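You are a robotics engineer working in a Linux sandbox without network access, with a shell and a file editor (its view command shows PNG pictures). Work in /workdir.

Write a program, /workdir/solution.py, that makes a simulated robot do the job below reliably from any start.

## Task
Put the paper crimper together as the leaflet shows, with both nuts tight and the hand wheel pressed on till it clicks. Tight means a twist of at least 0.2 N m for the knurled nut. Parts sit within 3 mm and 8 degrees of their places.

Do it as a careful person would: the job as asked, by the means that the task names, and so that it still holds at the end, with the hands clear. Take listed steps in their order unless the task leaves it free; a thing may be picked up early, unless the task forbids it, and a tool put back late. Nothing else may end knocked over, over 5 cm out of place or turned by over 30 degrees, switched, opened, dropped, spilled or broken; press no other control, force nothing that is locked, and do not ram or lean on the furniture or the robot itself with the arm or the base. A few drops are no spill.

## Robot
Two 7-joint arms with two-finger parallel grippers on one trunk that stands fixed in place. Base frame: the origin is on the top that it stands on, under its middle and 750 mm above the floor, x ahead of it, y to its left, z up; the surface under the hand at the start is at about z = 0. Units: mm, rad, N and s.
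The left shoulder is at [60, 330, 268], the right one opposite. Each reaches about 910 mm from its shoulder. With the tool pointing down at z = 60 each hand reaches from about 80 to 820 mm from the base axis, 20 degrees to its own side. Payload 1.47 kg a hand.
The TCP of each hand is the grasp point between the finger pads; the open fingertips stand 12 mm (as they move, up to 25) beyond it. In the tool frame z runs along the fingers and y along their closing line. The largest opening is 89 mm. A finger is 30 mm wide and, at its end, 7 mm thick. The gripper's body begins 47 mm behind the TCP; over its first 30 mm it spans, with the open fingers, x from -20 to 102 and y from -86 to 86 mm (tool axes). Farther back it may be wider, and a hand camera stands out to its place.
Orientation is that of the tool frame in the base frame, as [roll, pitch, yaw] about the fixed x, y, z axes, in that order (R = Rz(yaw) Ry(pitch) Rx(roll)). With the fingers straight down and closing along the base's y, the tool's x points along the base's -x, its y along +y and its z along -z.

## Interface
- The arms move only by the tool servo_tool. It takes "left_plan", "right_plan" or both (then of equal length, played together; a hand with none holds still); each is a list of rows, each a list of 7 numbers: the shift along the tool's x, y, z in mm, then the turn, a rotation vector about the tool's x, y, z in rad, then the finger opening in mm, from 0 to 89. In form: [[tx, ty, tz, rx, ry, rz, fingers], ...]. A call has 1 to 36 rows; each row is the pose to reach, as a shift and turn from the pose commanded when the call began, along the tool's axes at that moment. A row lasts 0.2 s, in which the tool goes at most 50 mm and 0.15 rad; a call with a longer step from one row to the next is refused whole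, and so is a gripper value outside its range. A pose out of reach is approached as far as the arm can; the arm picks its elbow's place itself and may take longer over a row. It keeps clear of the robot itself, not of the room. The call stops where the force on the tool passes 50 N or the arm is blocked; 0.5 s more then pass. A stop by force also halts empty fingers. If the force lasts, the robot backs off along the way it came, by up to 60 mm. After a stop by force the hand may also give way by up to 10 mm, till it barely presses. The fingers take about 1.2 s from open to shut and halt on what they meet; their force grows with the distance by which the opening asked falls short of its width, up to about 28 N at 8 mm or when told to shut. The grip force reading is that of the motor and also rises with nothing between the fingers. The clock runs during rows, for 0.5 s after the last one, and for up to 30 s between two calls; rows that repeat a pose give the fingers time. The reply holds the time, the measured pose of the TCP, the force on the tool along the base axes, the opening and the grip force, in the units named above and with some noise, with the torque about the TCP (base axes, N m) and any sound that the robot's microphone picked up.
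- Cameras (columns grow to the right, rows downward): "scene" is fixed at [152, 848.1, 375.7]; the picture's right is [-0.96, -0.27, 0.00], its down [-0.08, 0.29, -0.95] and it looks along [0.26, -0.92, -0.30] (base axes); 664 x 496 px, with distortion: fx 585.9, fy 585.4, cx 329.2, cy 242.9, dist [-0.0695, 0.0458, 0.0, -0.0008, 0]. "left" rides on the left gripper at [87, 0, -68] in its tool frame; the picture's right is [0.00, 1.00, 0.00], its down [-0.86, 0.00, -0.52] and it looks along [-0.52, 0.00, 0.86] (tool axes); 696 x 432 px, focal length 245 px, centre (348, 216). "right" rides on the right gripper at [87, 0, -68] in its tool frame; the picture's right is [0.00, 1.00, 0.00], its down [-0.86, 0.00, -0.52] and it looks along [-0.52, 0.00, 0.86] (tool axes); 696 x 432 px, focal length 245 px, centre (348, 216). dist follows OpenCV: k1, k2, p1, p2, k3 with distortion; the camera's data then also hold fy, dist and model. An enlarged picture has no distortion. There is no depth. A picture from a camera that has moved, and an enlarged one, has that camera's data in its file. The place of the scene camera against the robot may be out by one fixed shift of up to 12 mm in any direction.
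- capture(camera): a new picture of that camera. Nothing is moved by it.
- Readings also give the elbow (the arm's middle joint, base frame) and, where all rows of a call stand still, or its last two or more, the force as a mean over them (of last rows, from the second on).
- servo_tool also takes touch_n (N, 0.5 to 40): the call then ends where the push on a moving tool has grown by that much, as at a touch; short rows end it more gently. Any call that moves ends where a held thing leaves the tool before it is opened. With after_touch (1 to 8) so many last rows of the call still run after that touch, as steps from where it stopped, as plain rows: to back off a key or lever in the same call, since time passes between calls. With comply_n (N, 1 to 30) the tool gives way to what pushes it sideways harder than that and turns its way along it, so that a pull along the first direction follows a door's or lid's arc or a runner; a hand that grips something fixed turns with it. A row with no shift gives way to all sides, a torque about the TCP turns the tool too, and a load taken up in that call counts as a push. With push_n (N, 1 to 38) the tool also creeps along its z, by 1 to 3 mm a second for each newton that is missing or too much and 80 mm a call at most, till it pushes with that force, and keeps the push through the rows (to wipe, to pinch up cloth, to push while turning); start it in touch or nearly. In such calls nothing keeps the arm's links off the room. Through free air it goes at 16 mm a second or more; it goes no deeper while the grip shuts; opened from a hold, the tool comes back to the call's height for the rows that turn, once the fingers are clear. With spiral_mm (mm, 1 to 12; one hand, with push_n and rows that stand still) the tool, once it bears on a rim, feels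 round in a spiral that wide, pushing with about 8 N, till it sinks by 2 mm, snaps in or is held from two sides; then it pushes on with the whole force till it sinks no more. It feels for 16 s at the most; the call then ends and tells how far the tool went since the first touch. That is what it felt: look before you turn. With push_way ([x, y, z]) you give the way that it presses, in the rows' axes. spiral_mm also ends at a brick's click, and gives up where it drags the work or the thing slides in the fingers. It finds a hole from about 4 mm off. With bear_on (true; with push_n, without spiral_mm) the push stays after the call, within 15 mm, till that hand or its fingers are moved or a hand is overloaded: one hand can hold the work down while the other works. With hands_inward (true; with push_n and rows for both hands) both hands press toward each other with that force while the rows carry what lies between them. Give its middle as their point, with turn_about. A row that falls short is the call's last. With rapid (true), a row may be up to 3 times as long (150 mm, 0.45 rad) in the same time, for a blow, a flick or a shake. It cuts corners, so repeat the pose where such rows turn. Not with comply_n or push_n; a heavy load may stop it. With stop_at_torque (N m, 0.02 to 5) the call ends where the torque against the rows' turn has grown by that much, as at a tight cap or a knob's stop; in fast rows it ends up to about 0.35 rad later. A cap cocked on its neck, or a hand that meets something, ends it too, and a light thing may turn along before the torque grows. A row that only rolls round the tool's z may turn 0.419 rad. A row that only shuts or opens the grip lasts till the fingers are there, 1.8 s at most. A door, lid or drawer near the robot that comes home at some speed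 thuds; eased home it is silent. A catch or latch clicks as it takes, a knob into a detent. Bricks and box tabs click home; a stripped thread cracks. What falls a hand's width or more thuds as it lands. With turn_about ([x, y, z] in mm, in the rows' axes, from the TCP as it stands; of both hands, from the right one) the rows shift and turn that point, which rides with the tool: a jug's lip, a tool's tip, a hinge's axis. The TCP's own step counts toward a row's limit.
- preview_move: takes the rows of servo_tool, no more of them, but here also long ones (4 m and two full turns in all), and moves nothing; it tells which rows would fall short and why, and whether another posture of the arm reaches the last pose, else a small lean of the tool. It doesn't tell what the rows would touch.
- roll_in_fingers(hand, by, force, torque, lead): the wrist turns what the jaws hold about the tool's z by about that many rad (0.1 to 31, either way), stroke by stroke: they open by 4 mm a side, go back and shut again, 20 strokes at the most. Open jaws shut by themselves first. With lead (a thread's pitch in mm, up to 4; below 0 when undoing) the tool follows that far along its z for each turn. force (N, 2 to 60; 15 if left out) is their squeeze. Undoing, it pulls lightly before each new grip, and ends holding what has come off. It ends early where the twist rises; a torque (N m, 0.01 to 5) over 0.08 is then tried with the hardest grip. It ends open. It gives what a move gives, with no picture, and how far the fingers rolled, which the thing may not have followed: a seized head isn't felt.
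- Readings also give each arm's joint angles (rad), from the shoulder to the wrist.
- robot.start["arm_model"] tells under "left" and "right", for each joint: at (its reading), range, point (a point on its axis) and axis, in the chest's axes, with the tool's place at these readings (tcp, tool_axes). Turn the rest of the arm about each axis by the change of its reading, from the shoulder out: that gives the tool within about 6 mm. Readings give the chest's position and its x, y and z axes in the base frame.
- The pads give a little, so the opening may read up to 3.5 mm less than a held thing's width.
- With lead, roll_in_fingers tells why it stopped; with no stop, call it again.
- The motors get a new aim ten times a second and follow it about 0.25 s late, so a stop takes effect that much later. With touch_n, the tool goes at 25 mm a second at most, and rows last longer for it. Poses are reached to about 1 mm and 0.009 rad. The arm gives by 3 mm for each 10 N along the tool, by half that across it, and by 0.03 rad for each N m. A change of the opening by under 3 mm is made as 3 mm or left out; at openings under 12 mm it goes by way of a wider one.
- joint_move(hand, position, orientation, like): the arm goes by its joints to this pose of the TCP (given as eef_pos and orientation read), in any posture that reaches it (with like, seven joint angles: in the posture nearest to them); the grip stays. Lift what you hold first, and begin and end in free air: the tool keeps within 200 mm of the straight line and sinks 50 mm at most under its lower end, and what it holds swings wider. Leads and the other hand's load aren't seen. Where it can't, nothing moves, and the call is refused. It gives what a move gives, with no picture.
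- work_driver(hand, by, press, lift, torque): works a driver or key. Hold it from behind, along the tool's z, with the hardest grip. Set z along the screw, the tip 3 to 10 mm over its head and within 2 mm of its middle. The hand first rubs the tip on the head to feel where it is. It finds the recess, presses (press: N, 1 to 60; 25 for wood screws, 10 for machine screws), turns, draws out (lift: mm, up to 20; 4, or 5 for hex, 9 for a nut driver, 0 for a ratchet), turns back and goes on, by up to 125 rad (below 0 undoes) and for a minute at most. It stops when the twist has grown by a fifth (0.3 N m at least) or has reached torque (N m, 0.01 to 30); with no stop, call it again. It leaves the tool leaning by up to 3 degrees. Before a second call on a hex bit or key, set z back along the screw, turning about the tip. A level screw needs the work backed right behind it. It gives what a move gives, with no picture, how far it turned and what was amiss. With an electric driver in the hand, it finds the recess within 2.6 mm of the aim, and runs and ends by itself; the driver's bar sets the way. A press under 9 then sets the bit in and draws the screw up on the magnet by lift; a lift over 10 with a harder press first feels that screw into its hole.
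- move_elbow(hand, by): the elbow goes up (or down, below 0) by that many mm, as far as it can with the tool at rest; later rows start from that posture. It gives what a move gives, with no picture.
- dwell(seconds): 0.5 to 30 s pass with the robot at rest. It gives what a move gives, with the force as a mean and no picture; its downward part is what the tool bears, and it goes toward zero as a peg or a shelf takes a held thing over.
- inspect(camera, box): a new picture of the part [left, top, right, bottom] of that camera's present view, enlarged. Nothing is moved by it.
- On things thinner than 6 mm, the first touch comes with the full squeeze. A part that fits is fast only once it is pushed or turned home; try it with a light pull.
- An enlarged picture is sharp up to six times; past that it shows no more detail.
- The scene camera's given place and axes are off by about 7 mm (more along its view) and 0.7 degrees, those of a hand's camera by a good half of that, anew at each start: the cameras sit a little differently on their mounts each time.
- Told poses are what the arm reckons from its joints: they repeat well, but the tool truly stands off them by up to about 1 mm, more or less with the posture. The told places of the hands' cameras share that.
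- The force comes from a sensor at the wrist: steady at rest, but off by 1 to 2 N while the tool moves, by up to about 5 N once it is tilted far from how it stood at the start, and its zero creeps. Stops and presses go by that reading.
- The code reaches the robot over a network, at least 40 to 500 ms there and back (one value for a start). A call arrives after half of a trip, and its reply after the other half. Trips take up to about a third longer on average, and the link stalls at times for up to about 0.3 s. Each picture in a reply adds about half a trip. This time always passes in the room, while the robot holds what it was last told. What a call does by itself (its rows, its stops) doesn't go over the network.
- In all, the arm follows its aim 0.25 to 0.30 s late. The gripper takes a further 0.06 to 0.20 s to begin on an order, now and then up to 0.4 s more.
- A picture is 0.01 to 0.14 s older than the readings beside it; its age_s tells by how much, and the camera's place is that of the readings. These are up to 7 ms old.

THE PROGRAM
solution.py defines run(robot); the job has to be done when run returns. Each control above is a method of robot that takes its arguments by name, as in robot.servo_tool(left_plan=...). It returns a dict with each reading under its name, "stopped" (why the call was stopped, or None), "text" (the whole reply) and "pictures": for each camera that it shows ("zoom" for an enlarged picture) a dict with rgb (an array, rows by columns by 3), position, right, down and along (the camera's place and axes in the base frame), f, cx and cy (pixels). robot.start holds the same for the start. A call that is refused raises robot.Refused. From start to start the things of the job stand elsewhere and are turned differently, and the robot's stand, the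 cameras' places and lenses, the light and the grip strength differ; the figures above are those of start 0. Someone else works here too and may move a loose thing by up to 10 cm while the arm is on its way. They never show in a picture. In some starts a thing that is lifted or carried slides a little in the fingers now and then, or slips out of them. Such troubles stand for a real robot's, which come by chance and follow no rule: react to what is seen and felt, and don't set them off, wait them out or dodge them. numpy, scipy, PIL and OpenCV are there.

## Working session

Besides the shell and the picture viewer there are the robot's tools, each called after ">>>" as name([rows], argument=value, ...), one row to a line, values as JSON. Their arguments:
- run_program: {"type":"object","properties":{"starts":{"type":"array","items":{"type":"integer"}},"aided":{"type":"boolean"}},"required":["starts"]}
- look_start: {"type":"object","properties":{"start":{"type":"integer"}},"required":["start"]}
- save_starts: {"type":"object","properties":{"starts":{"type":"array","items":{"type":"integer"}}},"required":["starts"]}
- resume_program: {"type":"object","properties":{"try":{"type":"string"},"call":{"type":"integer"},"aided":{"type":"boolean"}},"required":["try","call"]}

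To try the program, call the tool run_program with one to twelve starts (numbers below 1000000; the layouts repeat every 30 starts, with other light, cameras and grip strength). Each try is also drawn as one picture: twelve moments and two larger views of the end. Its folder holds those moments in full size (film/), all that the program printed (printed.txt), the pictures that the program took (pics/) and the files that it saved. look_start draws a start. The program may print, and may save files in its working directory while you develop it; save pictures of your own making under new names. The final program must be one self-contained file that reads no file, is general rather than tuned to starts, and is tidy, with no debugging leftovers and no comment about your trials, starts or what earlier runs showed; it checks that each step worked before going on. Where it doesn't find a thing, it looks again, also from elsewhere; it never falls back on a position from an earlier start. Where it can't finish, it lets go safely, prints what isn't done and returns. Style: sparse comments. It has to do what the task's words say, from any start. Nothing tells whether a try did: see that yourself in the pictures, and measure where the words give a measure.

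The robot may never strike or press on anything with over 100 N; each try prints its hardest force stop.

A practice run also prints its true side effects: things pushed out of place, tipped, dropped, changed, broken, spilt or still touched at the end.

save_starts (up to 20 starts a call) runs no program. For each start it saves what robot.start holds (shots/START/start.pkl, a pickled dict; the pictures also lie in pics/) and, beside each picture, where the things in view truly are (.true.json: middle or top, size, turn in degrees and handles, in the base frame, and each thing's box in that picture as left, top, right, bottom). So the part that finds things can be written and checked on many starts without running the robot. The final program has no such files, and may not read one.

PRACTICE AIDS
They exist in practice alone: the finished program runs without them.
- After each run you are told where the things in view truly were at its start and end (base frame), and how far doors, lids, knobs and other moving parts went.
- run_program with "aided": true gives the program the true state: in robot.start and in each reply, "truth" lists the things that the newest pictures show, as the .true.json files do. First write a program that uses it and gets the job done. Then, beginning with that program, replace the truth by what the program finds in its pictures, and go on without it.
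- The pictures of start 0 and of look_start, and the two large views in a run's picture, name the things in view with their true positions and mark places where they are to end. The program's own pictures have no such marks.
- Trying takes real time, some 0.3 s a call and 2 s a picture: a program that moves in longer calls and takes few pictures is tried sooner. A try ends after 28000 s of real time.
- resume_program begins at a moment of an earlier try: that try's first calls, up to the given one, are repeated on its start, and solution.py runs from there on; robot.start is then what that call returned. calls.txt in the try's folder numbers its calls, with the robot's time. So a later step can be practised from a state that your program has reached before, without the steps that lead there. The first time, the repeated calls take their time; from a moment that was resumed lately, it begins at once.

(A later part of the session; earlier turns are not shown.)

>>> run_program(starts=[60,63,65,66,71,73,78,80,68,69,72,74])

```text
start 60: the program ran to its end; ended at 4378 s after 2204 calls; force stops 0; side effects: none; picture: runs/033_start60/film.png
truly, at the start (base frame, mm): crimper frame middle [259.0, -33.0, 70.0], turned -172.0 degrees; bearing block middle [284.0, -110.0, 13.0], turned -12.0 degrees; pressure block middle [285.0, -253.0, 22.0], turned -172.0 degrees; bearing block middle [303.0, -317.0, 22.0], turned -120.0 degrees; pressure block middle [214.0, -420.0, 22.0], turned -132.0 degrees; drive roller middle [193.0, 291.0, 23.0], turned 178.0 degrees; top roller middle [283.0, 299.0, 23.0], turned 178.0 degrees; bridge plate middle [188.0, -277.0, 23.0], turned -97.0 degrees; knurled nut middle [417.0, -299.0, 10.0], turned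 -124.0 degrees; knurled nut middle [326.0, -225.0, 19.0], turned -115.0 degrees; hand wheel middle [315.0, 158.0, 22.0], turned 60.0 degrees; glue nozzle middle [480.0, -345.0, 169.0], turned to 120.0 degrees (shut 0.0, open 120.0); glue bottle collar middle [480.0, -345.0, 150.0], turned -128.0 degrees; glue bottle middle [480.0, -345.0, 78.0], turned -128.0 degrees; wide three-petal cone middle [432.0, 96.0, 18.0], its own corners [[397.0, 130.0, 16.0], [405.0, 57.0, 9.0], [423.0, 57.0, 30.0], [458.0, 102.0, 3.0]], 49% lying open; narrow three-petal cone middle [429.0, 14.0, 27.0], its own corners [[403.0, 43.0, 2.0], [417.0, -24.0, 2.0], [454.0, -14.0, 2.0], [460.0, 41.0, 1.0]], 67% lying open
truly, at the end (base frame, mm): crimper frame middle [258.0, -33.0, 70.0], turned -171.0 degrees; bearing block middle [208.0, -41.0, 27.0], turned -171.0 degrees; pressure block middle [209.0, -41.0, 97.0], turned -171.0 degrees; bearing block middle [308.0, -26.0, 27.0], turned -172.0 degrees; pressure block middle [308.0, -26.0, 97.0], turned -171.0 degrees; drive roller middle [267.0, -32.0, 48.0], turned 99.0 degrees; top roller middle [257.0, -34.0, 76.0], turned 99.0 degrees; bridge plate middle [258.0, -34.0, 125.0], turned -172.0 degrees; knurled nut middle [211.0, -58.0, 130.0], turned -2.0 degrees; knurled nut middle [305.0, -9.0, 130.0], turned -132.0 degrees; hand wheel middle [334.0, -22.0, 48.0], turned 98.0 degrees; rose bouquet middle [427.0, -811.0, 145.0], turned -90.0 degrees; bird house ornament middle [509.0, -607.0, 138.0], turned -144.0 degrees; sixty second key middle [207.0, -589.0, 99.0], slid to -0.0 (shut 0.0, open 2.0); thirty second key middle [207.0, -559.0, 99.0], slid to -0.0 (shut 0.0, open 2.0); small banana bunch middle [637.0, -790.0, 231.0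], turned 6.0 degrees
truly, parts that move: glue nozzle turns from 0 (shut) to 120 (open) degrees: 120 at the start, 120 to 120 on the way, 120 at the end; sixty second key slides from 0 (shut) to 2 (open) mm: -0 at the start, -0 to -0 on the way, -0 at the end; thirty second key slides from 0 (shut) to 2 (open) mm: -0 at the start, -0 to -0 on the way, -0 at the end
nut: it slipped out of the fingers
nut: it slipped out of the fingers
nut: it slipped out of the fingers
nut: it slipped out of the fingers
nut: it slipped out of the fingers
nut: it does not come to lie handily
nut: it slipped out of the fingers
nut: it slipped out of the fingers
nut: it slipped out of the fingers
nut: it slipped out of the fingers
nut: it does not come to lie handily
nut: it does not come to lie handily
nut: it slipped out of the fingers
nut: it does not come to lie handily
nut: it slipped out of the fingers
The crimper is together.

start 63: the program ran to its end; ended at 1388 s after 612 calls; force stops 0; side effects: none; picture: runs/033_start63/film.png
truly, at the start (base frame, mm): crimper frame middle [280.0, 13.0, 70.0], turned 103.0 degrees; bearing block middle [352.0, -169.0, 22.0], turned -166.0 degrees; pressure block middle [195.0, -364.0, 22.0], turned 24.0 degrees; bearing block middle [360.0, -391.0, 22.0], turned -48.0 degrees; pressure block middle [261.0, -421.0, 22.0], turned -7.0 degrees; drive roller middle [212.0, 323.0, 23.0], turned -177.0 degrees; top roller middle [301.0, 338.0, 23.0], turned -177.0 degrees; bridge plate middle [190.0, -259.0, 23.0], turned -89.0 degrees; knurled nut middle [349.0, -231.0, 19.0], turned 30.0 degrees; knurled nut middle [360.0, -280.0, 19.0], turned -15.0 degrees; hand wheel middle [348.0, 221.0, 22.0], turned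 -25.0 degrees; glue nozzle middle [480.0, -345.0, 169.0], turned to 120.0 degrees (shut 0.0, open 120.0); glue bottle collar middle [480.0, -345.0, 150.0], turned -128.0 degrees; glue bottle middle [480.0, -345.0, 78.0], turned -128.0 degrees; wide three-petal cone middle [432.0, 96.0, 18.0], its own corners [[397.0, 130.0, 16.0], [405.0, 57.0, 9.0], [423.0, 57.0, 30.0], [458.0, 102.0, 3.0]], 49% lying open; narrow three-petal cone middle [429.0, 14.0, 27.0], its own corners [[403.0, 43.0, 2.0], [417.0, -24.0, 2.0], [454.0, -14.0, 2.0], [460.0, 41.0, 1.0]], 67% lying open
truly, at the end (base frame, mm): crimper frame middle [280.0, 13.0, 70.0], turned 103.0 degrees; bearing block middle [268.0, 62.0, 27.0], turned -77.0 degrees; pressure block middle [269.0, 61.0, 97.0], turned 103.0 degrees; bearing block middle [291.0, -36.0, 27.0], turned -77.0 degrees; pressure block middle [291.0, -36.0, 97.0], turned -77.0 degrees; drive roller middle [282.0, 4.0, 48.0], turned 13.0 degrees; top roller middle [280.0, 14.0, 76.0], turned -167.0 degrees; bridge plate middle [279.0, 12.0, 125.0], turned -77.0 degrees; knurled nut middle [252.0, 58.0, 130.0], turned 13.0 degrees; knurled nut middle [308.0, -32.0, 130.0], turned -32.0 degrees; hand wheel middle [297.0, -62.0, 48.0], turned 13.0 degrees; rose bouquet middle [427.0, -811.0, 145.0], turned -90.0 degrees; bird house ornament middle [509.0, -607.0, 138.0], turned -144.0 degrees; sixty second key middle [207.0, -589.0, 99.0], slid to -0.0 (shut 0.0, open 2.0); thirty second key middle [207.0, -559.0, 99.0], slid to -0.0 (shut 0.0, open 2.0); small banana bunch middle [637.0, -790.0, 231.0], turned 6.0 degrees
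truly, parts that move: glue nozzle turns from 0 (shut) to 120 (open) degrees: 120 at the start, 120 to 120 on the way, 120 at the end; sixty second key slides from 0 (shut) to 2 (open) mm: -0 at the start, -0 to -0 on the way, -0 at the end; thirty second key slides from 0 (shut) to 2 (open) mm: -0 at the start, -0 to -0 on the way, -0 at the end
hand wheel: it slipped out of the fingers
The crimper is together.

start 65: the program ran to its end; ended at 1411 s after 652 calls; force stops 0; side effects: none; picture: runs/033_start65/film.png
truly, at the start (base frame, mm): crimper frame middle [260.0, -38.0, 70.0], turned -26.0 degrees; bearing block middle [309.0, -272.0, 22.0], turned 124.0 degrees; pressure block middle [199.0, -327.0, 22.0], turned -177.0 degrees; bearing block middle [391.0, -381.0, 10.0], turned -122.0 degrees; pressure block middle [280.0, -418.0, 22.0], turned 119.0 degrees; drive roller middle [208.0, 297.0, 23.0], turned -176.0 degrees; top roller middle [297.0, 315.0, 23.0], turned -176.0 degrees; bridge plate middle [240.0, -215.0, 23.0], turned -88.0 degrees; knurled nut middle [250.0, -311.0, 19.0], turned 76.0 degrees; knurled nut middle [232.0, -394.0, 19.0], turned 38.0 degrees; hand wheel middle [332.0, 184.0, 22.0], turned -109.0 degrees; rose bouquet middle [427.0, -811.0, 145.0], turned -90.0 degrees; sixty second key middle [207.0, -589.0, 99.0], slid to -0.0 (shut 0.0, open 2.0); thirty second key middle [207.0, -559.0, 99.0], slid to -0.0 (shut 0.0, open 2.0); nail lamp middle [248.0, -564.0, 50.0], turned -90.0 degrees; narrow three-petal cone middle [429.0, 14.0, 27.0], its own corners [[403.0, 43.0, 2.0], [417.0, -24.0, 2.0], [454.0, -14.0, 2.0], [460.0, 41.0, 1.0]], 67% lying open
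truly, at the end (base frame, mm): crimper frame middle [256.0, -36.0, 70.0], turned -25.0 degrees; bearing block middle [211.0, -14.0, 27.0], turned 155.0 degrees; pressure block middle [301.0, -57.0, 97.0], turned 155.0 degrees; bearing block middle [301.0, -57.0, 27.0], turned -25.0 degrees; pressure block middle [211.0, -15.0, 97.0], turned 155.0 degrees; drive roller middle [265.0, -40.0, 48.0], turned 65.0 degrees; top roller middle [255.0, -35.0, 76.0], turned -115.0 degrees; bridge plate middle [257.0, -36.0, 125.0], turned -26.0 degrees; knurled nut middle [204.0, -30.0, 130.0], turned 41.0 degrees; knurled nut middle [309.0, -42.0, 130.0], turned 11.0 degrees; hand wheel middle [326.0, -69.0, 48.0], turned -117.0 degrees; rose bouquet middle [427.0, -811.0, 145.0], turned -90.0 degrees; bird house ornament middle [509.0, -607.0, 138.0], turned -144.0 degrees; sixty second key middle [207.0, -589.0, 99.0], slid to -0.0 (shut 0.0, open 2.0); thirty second key middle [207.0, -559.0, 99.0], slid to -0.0 (shut 0.0, open 2.0); small banana bunch middle [637.0, -790.0, 231.0], turned 6.0 degrees
truly, parts that move: sixty second key slides from 0 (shut) to 2 (open) mm: -0 at the start, -0 to -0 on the way, -0 at the end; thirty second key slides from 0 (shut) to 2 (open) mm: -0 at the start, -0 to -0 on the way, -0 at the end; glue nozzle turns from 0 (shut) to 120 (open) degrees: 120 at the start, 120 to 120 on the way, 120 at the end
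pressure block: it is no longer where it was
The crimper is together.

start 66: the program ran to its end; ended at 1393 s after 719 calls; force stops 0; side effects: none; picture: runs/033_start66/film.png
truly, at the start (base frame, mm): crimper frame middle [259.0, -7.0, 70.0], turned -74.0 degrees; bearing block middle [274.0, -343.0, 22.0], turned -16.0 degrees; pressure block middle [354.0, -282.0, 22.0], turned -82.0 degrees; bearing block middle [384.0, -375.0, 10.0], turned 108.0 degrees; pressure block middle [208.0, -395.0, 22.0], turned -28.0 degrees; drive roller middle [210.0, 314.0, 23.0], turned -172.0 degrees; top roller middle [297.0, 337.0, 23.0], turned -172.0 degrees; bridge plate middle [240.0, -215.0, 23.0], turned -88.0 degrees; knurled nut middle [325.0, -420.0, 19.0], turned 50.0 degrees; knurled nut middle [188.0, -343.0, 19.0], turned 131.0 degrees; hand wheel middle [196.0, 170.0, 22.0], turned 113.0 degrees; glue nozzle middle [480.0, -345.0, 169.0], turned to 120.0 degrees (shut 0.0, open 120.0); glue bottle collar middle [480.0, -345.0, 150.0], turned -128.0 degrees; narrow three-petal cone middle [429.0, 14.0, 27.0], its own corners [[403.0, 43.0, 2.0], [417.0, -24.0, 2.0], [454.0, -14.0, 2.0], [460.0, 41.0, 1.0]], 67% lying open; wide three-petal cone middle [432.0, 96.0, 18.0], its own corners [[397.0, 130.0, 16.0], [405.0, 57.0, 9.0], [423.0, 57.0, 30.0], [458.0, 102.0, 3.0]], 49% lying open; wide two-petal cone middle [496.0, -36.0, 11.0], its own corners [[466.0, -28.0, 23.0], [486.0, -63.0, 1.0], [497.0, -70.0, 15.0], [514.0, -21.0, 4.0]], 47% lying open
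truly, at the end (base frame, mm): crimper frame middle [259.0, -7.0, 70.0], turned -74.0 degrees; bearing block middle [246.0, 42.0, 27.0], turned -74.0 degrees; pressure block middle [273.0, -55.0, 97.0], turned -74.0 degrees; bearing block middle [273.0, -55.0, 27.0], turned 106.0 degrees; pressure block middle [246.0, 41.0, 97.0], turned -74.0 degrees; drive roller middle [262.0, -16.0, 48.0], turned 16.0 degrees; top roller middle [259.0, -6.0, 76.0], turned -164.0 degrees; bridge plate middle [260.0, -7.0, 125.0], turned -74.0 degrees; knurled nut middle [229.0, 37.0, 130.0], turned 31.0 degrees; knurled nut middle [289.0, -50.0, 130.0], turned 121.0 degrees; hand wheel middle [280.0, -81.0, 48.0], turned -164.0 degrees; rose bouquet middle [427.0, -811.0, 145.0], turned -90.0 degrees; bird house ornament middle [509.0, -607.0, 138.0], turned -144.0 degrees; sixty second key middle [207.0, -589.0, 99.0], slid to -0.0 (shut 0.0, open 2.0); thirty second key middle [207.0, -559.0, 99.0], slid to -0.0 (shut 0.0, open 2.0); small banana bunch middle [637.0, -790.0, 231.0], turned 6.0 degrees
truly, parts that move: glue nozzle turns from 0 (shut) to 120 (open) degrees: 120 at the start, 120 to 120 on the way, 120 at the end; sixty second key slides from 0 (shut) to 2 (open) mm: -0 at the start, -0 to -0 on the way, -0 at the end; thirty second key slides from 0 (shut) to 2 (open) mm: -0 at the start, -0 to -0 on the way, -0 at the end
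nut: it slipped out of the fingers
nut: it slipped out of the fingers
The crimper is together.

start 71: the program ran to its end; ended at 1129 s after 572 calls; force stops 0; side effects: none; picture: runs/033_start71/film.png
truly, at the start (base frame, mm): crimper frame middle [299.0, -5.0, 70.0], turned -121.0 degrees; bearing block middle [200.0, -331.0, 22.0], turned -152.0 degrees; pressure block middle [377.0, -268.0, 18.0], turned -122.0 degrees; bearing block middle [388.0, -382.0, 10.0], turned -139.0 degrees; pressure block middle [362.0, -330.0, 22.0], turned 66.0 degrees; drive roller middle [199.0, 304.0, 23.0], turned -177.0 degrees; top roller middle [288.0, 320.0, 23.0], turned -177.0 degrees; bridge plate middle [209.0, -209.0, 23.0], turned 150.0 degrees; knurled nut middle [244.0, -341.0, 19.0], turned -97.0 degrees; knurled nut middle [308.0, -298.0, 19.0], turned -167.0 degrees; hand wheel middle [226.0, 135.0, 22.0], turned 104.0 degrees; wide three-petal cone middle [432.0, 96.0, 18.0], its own corners [[397.0, 130.0, 16.0], [405.0, 57.0, 9.0], [423.0, 57.0, 30.0], [458.0, 102.0, 3.0]], 49% lying open; narrow three-petal cone middle [429.0, 14.0, 27.0], its own corners [[403.0, 43.0, 2.0], [417.0, -24.0, 2.0], [454.0, -14.0, 2.0], [460.0, 41.0, 1.0]], 67% lying open; flattened three-petal cone middle [509.0, 186.0, 12.0], its own corners [[501.0, 207.0, 1.0], [474.0, 158.0, 0.0], [560.0, 142.0, 5.0], [505.0, 208.0, 3.0]], 62% lying open; wide two-petal cone middle [496.0, -36.0, 11.0], its own corners [[466.0, -28.0, 23.0], [486.0, -63.0, 1.0], [497.0, -70.0, 15.0], [514.0, -21.0, 4.0]], 47% lying open; glue nozzle middle [480.0, -345.0, 169.0], turned to 120.0 degrees (shut 0.0, open 120.0)
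truly, at the end (base frame, mm): crimper frame middle [299.0, -3.0, 70.0], turned -122.0 degrees; bearing block middle [326.0, 40.0, 27.0], turned -122.0 degrees; pressure block middle [273.0, -45.0, 97.0], turned -122.0 degrees; bearing block middle [274.0, -45.0, 27.0], turned -122.0 degrees; pressure block middle [326.0, 40.0, 97.0], turned 58.0 degrees; drive roller middle [294.0, -11.0, 48.0], turned -32.0 degrees; top roller middle [300.0, -2.0, 76.0], turned -32.0 degrees; bridge plate middle [300.0, -3.0, 125.0], turned -122.0 degrees; knurled nut middle [311.0, 48.0, 130.0], turned -115.0 degrees; knurled nut middle [288.0, -55.0, 130.0], turned 166.0 degrees; hand wheel middle [258.0, -68.0, 48.0], turned 148.0 degrees; rose bouquet middle [427.0, -811.0, 145.0], turned -90.0 degrees; bird house ornament middle [509.0, -607.0, 138.0], turned -144.0 degrees; sixty second key middle [207.0, -589.0, 99.0], slid to -0.0 (shut 0.0, open 2.0); thirty second key middle [207.0, -559.0, 99.0], slid to -0.0 (shut 0.0, open 2.0); small banana bunch middle [637.0, -790.0, 231.0], turned 6.0 degrees
truly, parts that move: glue nozzle turns from 0 (shut) to 120 (open) degrees: 120 at the start, 120 to 120 on the way, 120 at the end; sixty second key slides from 0 (shut) to 2 (open) mm: -0 at the start, -0 to -0 on the way, -0 at the end; thirty second key slides from 0 (shut) to 2 (open) mm: -0 at the start, -0 to -0 on the way, -0 at the end
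The crimper is together.

start 73: the program ran to its end; ended at 1621 s after 794 calls; force stops 0; side effects: none; picture: runs/033_start73/film.png
truly, at the start (base frame, mm): crimper frame middle [215.0, -19.0, 70.0], turned 167.0 degrees; bearing block middle [391.0, -209.0, 10.0], turned 179.0 degrees; pressure block middle [210.0, -431.0, 22.0], turned 70.0 degrees; bearing block middle [248.0, -312.0, 22.0], turned -14.0 degrees; pressure block middle [354.0, -116.0, 10.0], turned -38.0 degrees; drive roller middle [201.0, 316.0, 23.0], turned -178.0 degrees; top roller middle [290.0, 330.0, 23.0], turned -178.0 degrees; bridge plate middle [190.0, -184.0, 23.0], turned 150.0 degrees; knurled nut middle [207.0, -325.0, 19.0], turned -4.0 degrees; knurled nut middle [294.0, -352.0, 19.0], turned -123.0 degrees; hand wheel middle [196.0, 170.0, 22.0], turned 40.0 degrees; glue nozzle middle [480.0, -345.0, 169.0], turned to 120.0 degrees (shut 0.0, open 120.0); glue bottle collar middle [480.0, -345.0, 150.0], turned -128.0 degrees; glue bottle middle [480.0, -345.0, 78.0], turned -128.0 degrees; leaflet middle [668.0, 180.0, 133.0], turned -90.0 degrees; wide three-petal cone middle [432.0, 96.0, 18.0], its own corners [[397.0, 130.0, 16.0], [405.0, 57.0, 9.0], [423.0, 57.0, 30.0], [458.0, 102.0, 3.0]], 49% lying open
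truly, at the end (base frame, mm): crimper frame middle [215.0, -19.0, 70.0], turned 167.0 degrees; bearing block middle [264.0, -30.0, 27.0], turned 167.0 degrees; pressure block middle [166.0, -8.0, 97.0], turned -13.0 degrees; bearing block middle [166.0, -8.0, 27.0], turned -13.0 degrees; pressure block middle [264.0, -31.0, 97.0], turned 167.0 degrees; drive roller middle [224.0, -22.0, 48.0], turned 77.0 degrees; top roller middle [214.0, -18.0, 76.0], turned -103.0 degrees; bridge plate middle [215.0, -20.0, 125.0], turned 167.0 degrees; knurled nut middle [162.0, -24.0, 130.0], turned -24.0 degrees; knurled nut middle [268.0, -14.0, 130.0], turned -139.0 degrees; hand wheel middle [290.0, -37.0, 48.0], turned 75.0 degrees; rose bouquet middle [427.0, -811.0, 145.0], turned -90.0 degrees; bird house ornament middle [509.0, -607.0, 138.0], turned -144.0 degrees; sixty second key middle [207.0, -589.0, 99.0], slid to -0.0 (shut 0.0, open 2.0); thirty second key middle [207.0, -559.0, 99.0], slid to -0.0 (shut 0.0, open 2.0); small banana bunch middle [637.0, -790.0, 231.0], turned 6.0 degrees
truly, parts that move: glue nozzle turns from 0 (shut) to 120 (open) degrees: 120 at the start, 120 to 120 on the way, 120 at the end; sixty second key slides from 0 (shut) to 2 (open) mm: -0 at the start, -0 to -0 on the way, -0 at the end; thirty second key slides from 0 (shut) to 2 (open) mm: -0 at the start, -0 to -0 on the way, -0 at the end
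bearing block: the fingers did not close on it
bearing block: it slipped out of the fingers
bearing block: it slipped out of the fingers
bearing block: it is not seen on its seat
The crimper is together.

start 78: the program ran to its end; ended at 435 s after 322 calls; force stops 0; side effects: bird house tipped; spring sign tipped; bird house was pushed out of place; spring sign was pushed out of place; picture: runs/033_start78/film.png
truly, at the start (base frame, mm): crimper frame middle [242.0, -22.0, 70.0], turned -92.0 degrees; bearing block middle [264.0, -116.0, 10.0], turned 164.0 degrees; pressure block middle [250.0, -205.0, 22.0], turned -94.0 degrees; bearing block middle [391.0, -420.0, 13.0], turned 60.0 degrees; pressure block middle [185.0, -157.0, 22.0], turned -160.0 degrees; drive roller middle [210.0, 304.0, 23.0], turned -177.0 degrees; top roller middle [300.0, 320.0, 23.0], turned -177.0 degrees; bridge plate middle [183.0, -347.0, 23.0], turned 100.0 degrees; knurled nut middle [295.0, -126.0, 12.0], turned -132.0 degrees; knurled nut middle [286.0, -327.0, 19.0], turned -42.0 degrees; hand wheel middle [223.0, 182.0, 22.0], turned -2.0 degrees; wide three-petal cone middle [432.0, 96.0, 18.0], its own corners [[397.0, 130.0, 16.0], [405.0, 57.0, 9.0], [423.0, 57.0, 30.0], [458.0, 102.0, 3.0]], 49% lying open; glue nozzle middle [480.0, -345.0, 169.0], turned to 120.0 degrees (shut 0.0, open 120.0); glue bottle collar middle [480.0, -345.0, 150.0], turned -128.0 degrees; flattened three-petal cone middle [509.0, 186.0, 12.0], its own corners [[501.0, 207.0, 1.0], [474.0, 158.0, 0.0], [560.0, 142.0, 5.0], [505.0, 208.0, 3.0]], 62% lying open; narrow three-petal cone middle [429.0, 14.0, 27.0], its own corners [[403.0, 43.0, 2.0], [417.0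, -24.0, 2.0], [454.0, -14.0, 2.0], [460.0, 41.0, 1.0]], 67% lying open
truly, at the end (base frame, mm): crimper frame middle [242.0, -22.0, 70.0], turned -92.0 degrees; bearing block middle [264.0, -116.0, 10.0], turned 164.0 degrees; pressure block middle [250.0, -205.0, 22.0], turned -94.0 degrees; bearing block middle [411.0, -588.0, 13.0], turned -47.0 degrees; pressure block middle [185.0, -157.0, 22.0], turned -160.0 degrees; drive roller middle [210.0, 304.0, 23.0], turned -177.0 degrees; top roller middle [300.0, 320.0, 23.0], turned -177.0 degrees; bridge plate middle [183.0, -347.0, 23.0], turned 100.0 degrees; knurled nut middle [295.0, -126.0, 12.0], turned -132.0 degrees; knurled nut middle [286.0, -327.0, 19.0], turned -42.0 degrees; hand wheel middle [223.0, 182.0, 22.0], turned -2.0 degrees; rose bouquet middle [427.0, -811.0, 145.0], turned -90.0 degrees; sixty second key middle [207.0, -589.0, 99.0], slid to -0.0 (shut 0.0, open 2.0); thirty second key middle [207.0, -559.0, 99.0], slid to -0.0 (shut 0.0, open 2.0); small banana bunch middle [637.0, -790.0, 231.0], turned 6.0 degrees; faceted vase middle [428.0, -812.0, 86.0], turned -90.0 degrees
truly, parts that move: glue nozzle turns from 0 (shut) to 120 (open) degrees: 120 at the start, 120 to 120 on the way, 120 at the end; sixty second key slides from 0 (shut) to 2 (open) mm: -0 at the start, -0 to -0 on the way, -0 at the end; thirty second key slides from 0 (shut) to 2 (open) mm: -0 at the start, -0 to -0 on the way, -0 at the end
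bearing block: it slipped out of the fingers
bearing block: it is no longer where it was
bearing block: something is in the fingers' way
bearing block: it is no longer where it was
bearing block: it is no longer where it was
bearing block: it is no longer where it was
bearing block: it is no longer where it was
bearing block: it is no longer where it was
bearing block: it is no longer where it was
bearing block: it is no longer where it was
bearing block: something is in the fingers' way
bearing block: it is no longer where it was
bearing block: it is no longer where it was
bearing block: it is no longer where it was
bearing block: it is no longer where it was
bearing block: it is no longer where it was
Stopped: the bearing block could not be fitted. Not fitted: bearing block, bearing block, drive roller, top roller, pressure block, pressure block, bridge plate, nut, nut, hand wheel

start 80: the program ran to its end; ended at 1365 s after 591 calls; force stops 0; side effects: none; picture: runs/033_start80/film.png
truly, at the start (base frame, mm): crimper frame middle [219.0, -27.0, 70.0], turned 55.0 degrees; bearing block middle [230.0, -323.0, 22.0], turned 111.0 degrees; pressure block middle [361.0, -279.0, 22.0], turned -18.0 degrees; bearing block middle [281.0, -310.0, 22.0], turned -153.0 degrees; pressure block middle [242.0, -431.0, 22.0], turned 119.0 degrees; drive roller middle [204.0, 314.0, 23.0], turned 178.0 degrees; top roller middle [294.0, 321.0, 23.0], turned 178.0 degrees; bridge plate middle [240.0, -215.0, 23.0], turned -88.0 degrees; knurled nut middle [181.0, -292.0, 19.0], turned -116.0 degrees; knurled nut middle [383.0, -152.0, 13.0], turned -75.0 degrees; hand wheel middle [273.0, 121.0, 14.0], turned -48.0 degrees; glue nozzle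 middle [480.0, -345.0, 169.0], turned to 120.0 degrees (shut 0.0, open 120.0); glue bottle collar middle [480.0, -345.0, 150.0], turned -128.0 degrees; glue bottle middle [480.0, -345.0, 78.0], turned -128.0 degrees; wide two-petal cone middle [496.0, -36.0, 11.0], its own corners [[466.0, -28.0, 23.0], [486.0, -63.0, 1.0], [497.0, -70.0, 15.0], [514.0, -21.0, 4.0]], 47% lying open; narrow three-petal cone middle [429.0, 14.0, 27.0], its own corners [[403.0, 43.0, 2.0], [417.0, -24.0, 2.0], [454.0, -14.0, 2.0], [460.0, 41.0, 1.0]], 67% lying open
truly, at the end (base frame, mm): crimper frame middle [219.0, -27.0, 70.0], turned 55.0 degrees; bearing block middle [190.0, -68.0, 27.0], turned 55.0 degrees; pressure block middle [248.0, 14.0, 97.0], turned 55.0 degrees; bearing block middle [248.0, 14.0, 27.0], turned -125.0 degrees; pressure block middle [190.0, -68.0, 97.0], turned 55.0 degrees; drive roller middle [225.0, -20.0, 48.0], turned 145.0 degrees; top roller middle [218.0, -28.0, 76.0], turned 144.0 degrees; bridge plate middle [219.0, -27.0, 125.0], turned -125.0 degrees; knurled nut middle [204.0, -78.0, 130.0], turned -148.0 degrees; knurled nut middle [234.0, 24.0, 130.0], turned 158.0 degrees; hand wheel middle [264.0, 36.0, 48.0], turned 145.0 degrees; rose bouquet middle [427.0, -811.0, 145.0], turned -90.0 degrees; bird house ornament middle [509.0, -607.0, 138.0], turned -144.0 degrees; sixty second key middle [207.0, -589.0, 99.0], slid to -0.0 (shut 0.0, open 2.0); thirty second key middle [207.0, -559.0, 99.0], slid to -0.0 (shut 0.0, open 2.0); small banana bunch middle [637.0, -790.0, 231.0], turned 6.0 degrees
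truly, parts that move: glue nozzle turns from 0 (shut) to 120 (open) degrees: 120 at the start, 120 to 120 on the way, 120 at the end; sixty second key slides from 0 (shut) to 2 (open) mm: -0 at the start, -0 to -0 on the way, -0 at the end; thirty second key slides from 0 (shut) to 2 (open) mm: -0 at the start, -0 to -0 on the way, -0 at the end
pressure block: it is no longer where it was
nut: the nut did not come tight
The crimper is together.

start 68: the program ran to its end; ended at 1124 s after 549 calls; force stops 0; side effects: none; picture: runs/033_start68/film.png
truly, at the start (base frame, mm): crimper frame middle [299.0, -14.0, 70.0], turned -108.0 degrees; bearing block middle [246.0, -366.0, 22.0], turned 87.0 degrees; pressure block middle [263.0, -407.0, 22.0], turned 12.0 degrees; bearing block middle [329.0, -236.0, 22.0], turned 81.0 degrees; pressure block middle [366.0, -301.0, 22.0], turned 7.0 degrees; drive roller middle [197.0, 288.0, 23.0], turned 180.0 degrees; top roller middle [287.0, 299.0, 23.0], turned 180.0 degrees; bridge plate middle [226.0, -192.0, 23.0], turned -83.0 degrees; knurled nut middle [184.0, -394.0, 19.0], turned -118.0 degrees; knurled nut middle [342.0, -357.0, 19.0], turned -7.0 degrees; hand wheel middle [342.0, 196.0, 22.0], turned 12.0 degrees; sixty second key middle [207.0, -589.0, 99.0], slid to -0.0 (shut 0.0, open 2.0); thirty second key middle [207.0, -559.0, 99.0], slid to -0.0 (shut 0.0, open 2.0); gel pot lid middle [50.0, -730.0, 33.0], turned -90.0 degrees; rose bouquet middle [427.0, -811.0, 145.0], turned -90.0 degrees; gel pot middle [50.0, -730.0, 18.0], turned -90.0 degrees
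truly, at the end (base frame, mm): crimper frame middle [299.0, -14.0, 70.0], turned -109.0 degrees; bearing block middle [283.0, -62.0, 27.0], turned 71.0 degrees; pressure block middle [315.0, 33.0, 97.0], turned 71.0 degrees; bearing block middle [315.0, 34.0, 27.0], turned 70.0 degrees; pressure block middle [283.0, -61.0, 97.0], turned 72.0 degrees; drive roller middle [302.0, -5.0, 48.0], turned 161.0 degrees; top roller middle [299.0, -15.0, 76.0], turned 162.0 degrees; bridge plate middle [300.0, -15.0, 125.0], turned -109.0 degrees; knurled nut middle [299.0, 39.0, 130.0], turned -145.0 degrees; knurled nut middle [300.0, -67.0, 130.0], turned -28.0 degrees; hand wheel middle [324.0, 59.0, 48.0], turned 161.0 degrees; rose bouquet middle [427.0, -811.0, 145.0], turned -90.0 degrees; bird house ornament middle [509.0, -607.0, 138.0], turned -144.0 degrees; sixty second key middle [207.0, -589.0, 99.0], slid to -0.0 (shut 0.0, open 2.0); thirty second key middle [207.0, -559.0, 99.0], slid to -0.0 (shut 0.0, open 2.0); small banana bunch middle [637.0, -790.0, 231.0], turned 6.0 degrees
truly, parts that move: sixty second key slides from 0 (shut) to 2 (open) mm: -0 at the start, -0 to -0 on the way, -0 at the end; thirty second key slides from 0 (shut) to 2 (open) mm: -0 at the start, -0 to -0 on the way, -0 at the end; glue nozzle turns from 0 (shut) to 120 (open) degrees: 120 at the start, 120 to 120 on the way, 120 at the end
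bearing block: something is in the fingers' way
The crimper is together.

start 69: the program ran to its end; ended at 4903 s after 2281 calls; force stops 0; side effects: none; picture: runs/033_start69/film.png
truly, at the start (base frame, mm): crimper frame middle [257.0, -3.0, 70.0], turned -165.0 degrees; bearing block middle [345.0, -313.0, 22.0], turned -145.0 degrees; pressure block middle [230.0, -261.0, 22.0], turned 27.0 degrees; bearing block middle [277.0, -338.0, 22.0], turned 164.0 degrees; pressure block middle [338.0, -367.0, 22.0], turned 16.0 degrees; drive roller middle [218.0, 309.0, 23.0], turned 180.0 degrees; top roller middle [308.0, 320.0, 23.0], turned 180.0 degrees; bridge plate middle [246.0, -168.0, 23.0], turned 142.0 degrees; knurled nut middle [377.0, -225.0, 19.0], turned -76.0 degrees; knurled nut middle [227.0, -336.0, 19.0], turned 67.0 degrees; hand wheel middle [221.0, 199.0, 22.0], turned 12.0 degrees; glue nozzle middle [480.0, -345.0, 169.0], turned to 120.0 degrees (shut 0.0, open 120.0); glue bottle collar middle [480.0, -345.0, 150.0], turned -128.0 degrees; glue bottle middle [480.0, -345.0, 78.0], turned -128.0 degrees; paper bud middle [520.0, -169.0, 4.0], its own corners [[504.0, -158.0, 5.0], [502.0, -172.0, 5.0], [535.0, -175.0, 2.0], [536.0, -171.0, 2.0]], 100% lying open; wide three-petal cone middle [432.0, 96.0, 18.0], its own corners [[397.0, 130.0, 16.0], [405.0, 57.0, 9.0], [423.0, 57.0, 30.0], [458.0, 102.0, 3.0]], 49% lying open
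truly, at the end (base frame, mm): crimper frame middle [256.0, -3.0, 70.0], turned -164.0 degrees; bearing block middle [305.0, 11.0, 27.0], turned -165.0 degrees; pressure block middle [304.0, 11.0, 97.0], turned 16.0 degrees; bearing block middle [207.0, -16.0, 27.0], turned -164.0 degrees; pressure block middle [208.0, -16.0, 97.0], turned 15.0 degrees; drive roller middle [265.0, 0.0, 48.0], turned 106.0 degrees; top roller middle [255.0, -3.0, 76.0], turned 106.0 degrees; bridge plate middle [257.0, -3.0, 125.0], turned -164.0 degrees; knurled nut middle [300.0, 27.0, 130.0], turned 109.0 degrees; knurled nut middle [213.0, -33.0, 130.0], turned 53.0 degrees; hand wheel middle [330.0, 19.0, 48.0], turned 106.0 degrees; rose bouquet middle [427.0, -811.0, 145.0], turned -90.0 degrees; bird house ornament middle [509.0, -607.0, 138.0], turned -144.0 degrees; sixty second key middle [207.0, -589.0, 99.0], slid to -0.0 (shut 0.0, open 2.0); thirty second key middle [207.0, -559.0, 99.0], slid to -0.0 (shut 0.0, open 2.0); small banana bunch middle [637.0, -790.0, 231.0], turned 6.0 degrees
truly, parts that move: glue nozzle turns from 0 (shut) to 120 (open) degrees: 120 at the start, 120 to 120 on the way, 120 at the end; sixty second key slides from 0 (shut) to 2 (open) mm: -0 at the start, -0 to -0 on the way, -0 at the end; thirty second key slides from 0 (shut) to 2 (open) mm: -0 at the start, -0 to -0 on the way, -0 at the end
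bearing block: the fingers did not close on it
nut: it slipped out of the fingers
nut: it does not come to lie handily
nut: it slipped out of the fingers
nut: it does not come to lie handily
nut: it does not come to lie handily
nut: it slipped out of the fingers
nut: it does not come to lie handily
nut: it slipped out of the fingers
nut: it does not come to lie handily
nut: it slipped out of the fingers
nut: it slipped out of the fingers
nut: it does not come to lie handily
nut: it does not come to lie handily
nut: it does not come to lie handily
nut: it slipped out of the fingers
hand wheel: it slipped out of the fingers
The crimper is together.

start 72: the program ran to its end; ended at 1170 s after 523 calls; force stops 0; side effects: none; picture: runs/033_start72/film.png
truly, at the start (base frame, mm): crimper frame middle [231.0, -8.0, 70.0], turned -98.0 degrees; bearing block middle [260.0, -335.0, 22.0], turned -3.0 degrees; pressure block middle [266.0, -288.0, 22.0], turned -41.0 degrees; bearing block middle [335.0, -129.0, 22.0], turned -42.0 degrees; pressure block middle [377.0, -176.0, 22.0], turned 154.0 degrees; drive roller middle [218.0, 280.0, 23.0], turned -175.0 degrees; top roller middle [307.0, 299.0, 23.0], turned -175.0 degrees; bridge plate middle [239.0, -202.0, 23.0], turned -178.0 degrees; knurled nut middle [368.0, -394.0, 19.0], turned 142.0 degrees; knurled nut middle [191.0, -348.0, 19.0], turned -91.0 degrees; hand wheel middle [388.0, 237.0, 14.0], turned -99.0 degrees; glue nozzle middle [480.0, -345.0, 169.0], turned to 120.0 degrees (shut 0.0, open 120.0); glue bottle collar middle [480.0, -345.0, 150.0], turned -128.0 degrees; wide three-petal cone middle [432.0, 96.0, 18.0], its own corners [[397.0, 130.0, 16.0],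 [405.0, 57.0, 9.0], [423.0, 57.0, 30.0], [458.0, 102.0, 3.0]], 49% lying open; narrow three-petal cone middle [429.0, 14.0, 27.0], its own corners [[403.0, 43.0, 2.0], [417.0, -24.0, 2.0], [454.0, -14.0, 2.0], [460.0, 41.0, 1.0]], 67% lying open; wide two-petal cone middle [496.0, -36.0, 11.0], its own corners [[466.0, -28.0, 23.0], [486.0, -63.0, 1.0], [497.0, -70.0, 15.0], [514.0, -21.0, 4.0]], 47% lying open
truly, at the end (base frame, mm): crimper frame middle [230.0, -8.0, 70.0], turned -99.0 degrees; bearing block middle [238.0, 41.0, 27.0], turned -100.0 degrees; pressure block middle [223.0, -58.0, 97.0], turned -98.0 degrees; bearing block middle [223.0, -58.0, 27.0], turned -99.0 degrees; pressure block middle [237.0, 41.0, 97.0], turned 82.0 degrees; drive roller middle [232.0, 1.0, 48.0], turned -9.0 degrees; top roller middle [230.0, -9.0, 76.0], turned 172.0 degrees; bridge plate middle [231.0, -9.0, 125.0], turned -99.0 degrees; knurled nut middle [221.0, 44.0, 130.0], turned 130.0 degrees; knurled nut middle [240.0, -60.0, 130.0], turned -128.0 degrees; hand wheel middle [242.0, 68.0, 48.0], turned -9.0 degrees; rose bouquet middle [427.0, -811.0, 145.0], turned -90.0 degrees; bird house ornament middle [509.0, -607.0, 138.0], turned -144.0 degrees; sixty second key middle [207.0, -589.0, 99.0], slid to -0.0 (shut 0.0, open 2.0); thirty second key middle [207.0, -559.0, 99.0], slid to -0.0 (shut 0.0, open 2.0); small banana bunch middle [637.0, -790.0, 231.0], turned 6.0 degrees
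truly, parts that move: glue nozzle turns from 0 (shut) to 120 (open) degrees: 120 at the start, 120 to 120 on the way, 120 at the end; sixty second key slides from 0 (shut) to 2 (open) mm: -0 at the start, -0 to -0 on the way, -0 at the end; thirty second key slides from 0 (shut) to 2 (open) mm: -0 at the start, -0 to -0 on the way, -0 at the end
nut: the nut did not come tight
The crimper is together.

start 74: the program ran to its end; ended at 1081 s after 559 calls; force stops 0; side effects: none; picture: runs/033_start74/film.png
truly, at the start (base frame, mm): crimper frame middle [303.0, 37.0, 70.0], turned -171.0 degrees; bearing block middle [323.0, -267.0, 22.0], turned -172.0 degrees; pressure block middle [184.0, -395.0, 22.0], turned -19.0 degrees; bearing block middle [347.0, -155.0, 22.0], turned -8.0 degrees; pressure block middle [264.0, -377.0, 22.0], turned -115.0 degrees; drive roller middle [213.0, 310.0, 23.0], turned -173.0 degrees; top roller middle [301.0, 332.0, 23.0], turned -173.0 degrees; bridge plate middle [195.0, -172.0, 23.0], turned 66.0 degrees; knurled nut middle [342.0, -401.0, 19.0], turned 39.0 degrees; knurled nut middle [220.0, -316.0, 19.0], turned -41.0 degrees; hand wheel middle [337.0, 216.0, 22.0], turned 137.0 degrees; glue nozzle middle [480.0, -345.0, 169.0], turned to 120.0 degrees (shut 0.0, open 120.0); glue bottle collar middle [480.0, -345.0, 150.0], turned -128.0 degrees; glue bottle middle [480.0, -345.0, 78.0], turned -128.0 degrees; parts board middle [262.0, -285.0, 5.0], turned -90.0 degrees; paper bud middle [520.0, -169.0, 4.0], its own corners [[504.0, -158.0, 5.0], [502.0, -172.0, 5.0], [535.0, -175.0, 2.0], [536.0, -171.0, 2.0]], 100% lying open
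truly, at the end (base frame, mm): crimper frame middle [303.0, 37.0, 70.0], turned -171.0 degrees; bearing block middle [352.0, 45.0, 27.0], turned -170.0 degrees; pressure block middle [254.0, 29.0, 97.0], turned 10.0 degrees; bearing block middle [253.0, 29.0, 27.0], turned 9.0 degrees; pressure block middle [353.0, 46.0, 97.0], turned -171.0 degrees; drive roller middle [312.0, 39.0, 48.0], turned 100.0 degrees; top roller middle [302.0, 37.0, 76.0], turned 100.0 degrees; bridge plate middle [304.0, 37.0, 125.0], turned 10.0 degrees; knurled nut middle [349.0, 62.0, 130.0], turned 12.0 degrees; knurled nut middle [256.0, 12.0, 130.0], turned -72.0 degrees; hand wheel middle [379.0, 50.0, 48.0], turned -80.0 degrees; rose bouquet middle [427.0, -811.0, 145.0], turned -90.0 degrees; bird house ornament middle [509.0, -607.0, 138.0], turned -144.0 degrees; sixty second key middle [207.0, -589.0, 99.0], slid to -0.0 (shut 0.0, open 2.0); thirty second key middle [207.0, -559.0, 99.0], slid to -0.0 (shut 0.0, open 2.0); small banana bunch middle [637.0, -790.0, 231.0], turned 6.0 degrees
truly, parts that move: glue nozzle turns from 0 (shut) to 120 (open) degrees: 120 at the start, 120 to 120 on the way, 120 at the end; sixty second key slides from 0 (shut) to 2 (open) mm: -0 at the start, -0 to -0 on the way, -0 at the end; thirty second key slides from 0 (shut) to 2 (open) mm: -0 at the start, -0 to -0 on the way, -0 at the end
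The crimper is together.
```

```bash
cd /workdir; cut -c1-190 runs/033_start78/log.txt | head -60
```

```text
#46 70s survey [242.4 -21.8  -0.1][ 0. -0. 88.] [array([ 0.7,  2. , -6.2]), array([-4.6, -0.9, -2.4])] {'bea': [[392, -418], [266, -116]], 'pre': [[252, -206], [186, -158], [224, -446], [22,
#46 70s end 1
#55 81s locate bearing block [ 392. -418.] -> [ 391.9 -420.8   12.8][81. 47. 47.] up [ 0.  1. -0.] 0.77 3
#55 81s plan right c3.8 w20 g13 30>60 seat
#63 98s     ! servo_tool {'stopped': 'in row 11 (rmmanded pose is now th', 'heard': 'thud'} [ 397.2 -423.   263. ] F [-0.1  0.1 -0.5] op 0.0
#64 99s pick FAILED it slipped out of the fingers 0.83
>>> bearing block: it slipped out of the fingers
#109 169s survey [242.4 -21.9  -0.1][-0.  0. 88.] [array([ 0.7,  2. , -6.2]), array([-4.6, -0.9, -2.4])] {'bea': [[418, -594], [264, -116]], 'pre': [[252, -206], [186, -158], [222, -446], [2
#118 180s locate bearing block [ 418. -594.] -> [ 416.  -596.4   12.2][58. 85. 85.] up [ 0.  1. -0.] 0.52 3
#118 180s plan right c1.9 w26 g13 0>0 [ 340. -244.   22.]
#122 190s pick FAILED it is no longer where it was 0.20
>>> bearing block: it is no longer where it was
#132 201s locate bearing block [ 418. -594.] -> [ 411.2 -588.1   12.4][ 43. 100. 100.] up [0. 1. 0.] 0.55 3
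#132 201s plan right c3.5 w20 g13 8>8 [ 340. -246.   22.]
#137 210s     ! servo_tool {'stopped': 'in row 3 (riuch as was asked; the '} [ 413.3 -586.5   76.7] F [-0.8  0.5  1.8] op 32.0
#137 210s pick FAILED something is in the fingers' way 0.38
>>> bearing block: something is in the fingers' way
#147 220s locate bearing block [ 418. -594.] -> [ 411.4 -588.2   12.5][ 43. 100. 100.] up [ 0.  1. -0.] 0.54 3
#147 220s plan right c5.3 w20 g13 38>53 seat
#151 226s pick FAILED it is no longer where it was 0.11
>>> bearing block: it is no longer where it was
#161 236s locate bearing block [ 418. -594.] -> [ 411.2 -588.2   12.6][ 43. 100. 100.] up [ 0.  1. -0.] 0.55 3
#161 236s plan right c5.3 w20 g13 38>53 seat
#165 243s pick FAILED it is no longer where it was 0.12
>>> bearing block: it is no longer where it was
#175 252s locate bearing block [ 418. -594.] -> [ 411.3 -588.3   12.5][ 43. 100. 100.] up [ 0.  1. -0.] 0.54 3
#175 252s plan right c5.3 w20 g13 38>53 seat
#179 259s pick FAILED it is no longer where it was 0.11
>>> bearing block: it is no longer where it was
#189 270s locate bearing block [ 418. -594.] -> [ 411.2 -588.1   12.4][ 43. 100. 100.] up [0. 1. 0.] 0.56 3
#189 270s plan right c5.3 w20 g13 38>53 seat
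#193 276s pick FAILED it is no longer where it was 0.11
>>> bearing block: it is no longer where it was
#203 286s locate bearing block [ 418. -594.] -> [ 411.1 -588.1   12.7][ 43. 100. 100.] up [ 0.  1. -0.] 0.54 3
#203 286s plan right c5.3 w20 g13 38>53 seat
#207 293s pick FAILED it is no longer where it was 0.13
>>> bearing block: it is no longer where it was
#217 304s locate bearing block [ 418. -594.] -> [ 411.2 -588.1   12.1][ 43. 100. 100.] up [0. 1. 0.] 0.56 3
#217 304s plan right c5.3 w20 g13 38>53 seat
#221 311s pick FAILED it is no longer where it was 0.11
>>> bearing block: it is no longer where it was
#231 320s locate bearing block [ 418. -594.] -> [ 411.4 -588.1   12.7][ 43. 100. 100.] up [0. 1. 0.] 0.53 3
#231 320s plan right c5.3 w20 g13 38>53 seat
#235 327s pick FAILED it is no longer where it was 0.12
>>> bearing block: it is no longer where it was
#245 337s locate bearing block [ 418. -594.] -> [ 410.6 -588.5   11.2][ 43. 100. 100.] up [ 0.  1. -0.] 0.51 3
#245 337s plan right c3.7 w20 g13 8>7 [ 340. -246.   22.]
#250 349s     ! servo_tool {'stopped': 'in row 3 (riuch as was asked; the '} [ 412.7 -587.7   76.3] F [ 0.3 -0.6  0.6] op 32.4
#250 349s pick FAILED something is in the fingers' way 0.77
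>>> bearing block: something is in the fingers' way
#260 358s locate bearing block [ 418. -594.] -> [ 411.1 -587.7   12.3][ 42. 100. 100.] up [0. 1. 0.] 0.58 3
#260 358s plan right c5.3 w20 g13 38>53 seat
#264 365s pick FAILED it is no longer where it was 0.10
>>> bearing block: it is no longer where it was
#274 375s locate bearing block [ 418. -594.] -> [ 411.2 -588.1   12.5][ 43. 100. 100.] up [ 0.  1. -0.] 0.55 3
#274 375s plan right c5.3 w20 g13 38>53 seat
#278 382s pick FAILED it is no longer where it was 0.12
>>> bearing block: it is no longer where it was
#288 392s locate bearing block [ 418. -594.] -> [ 411.2 -588.1   12.7][ 43. 100. 100.] up [0. 1. 0.] 0.56 3
#288 392s plan right c5.3 w20 g13 38>53 seat
```

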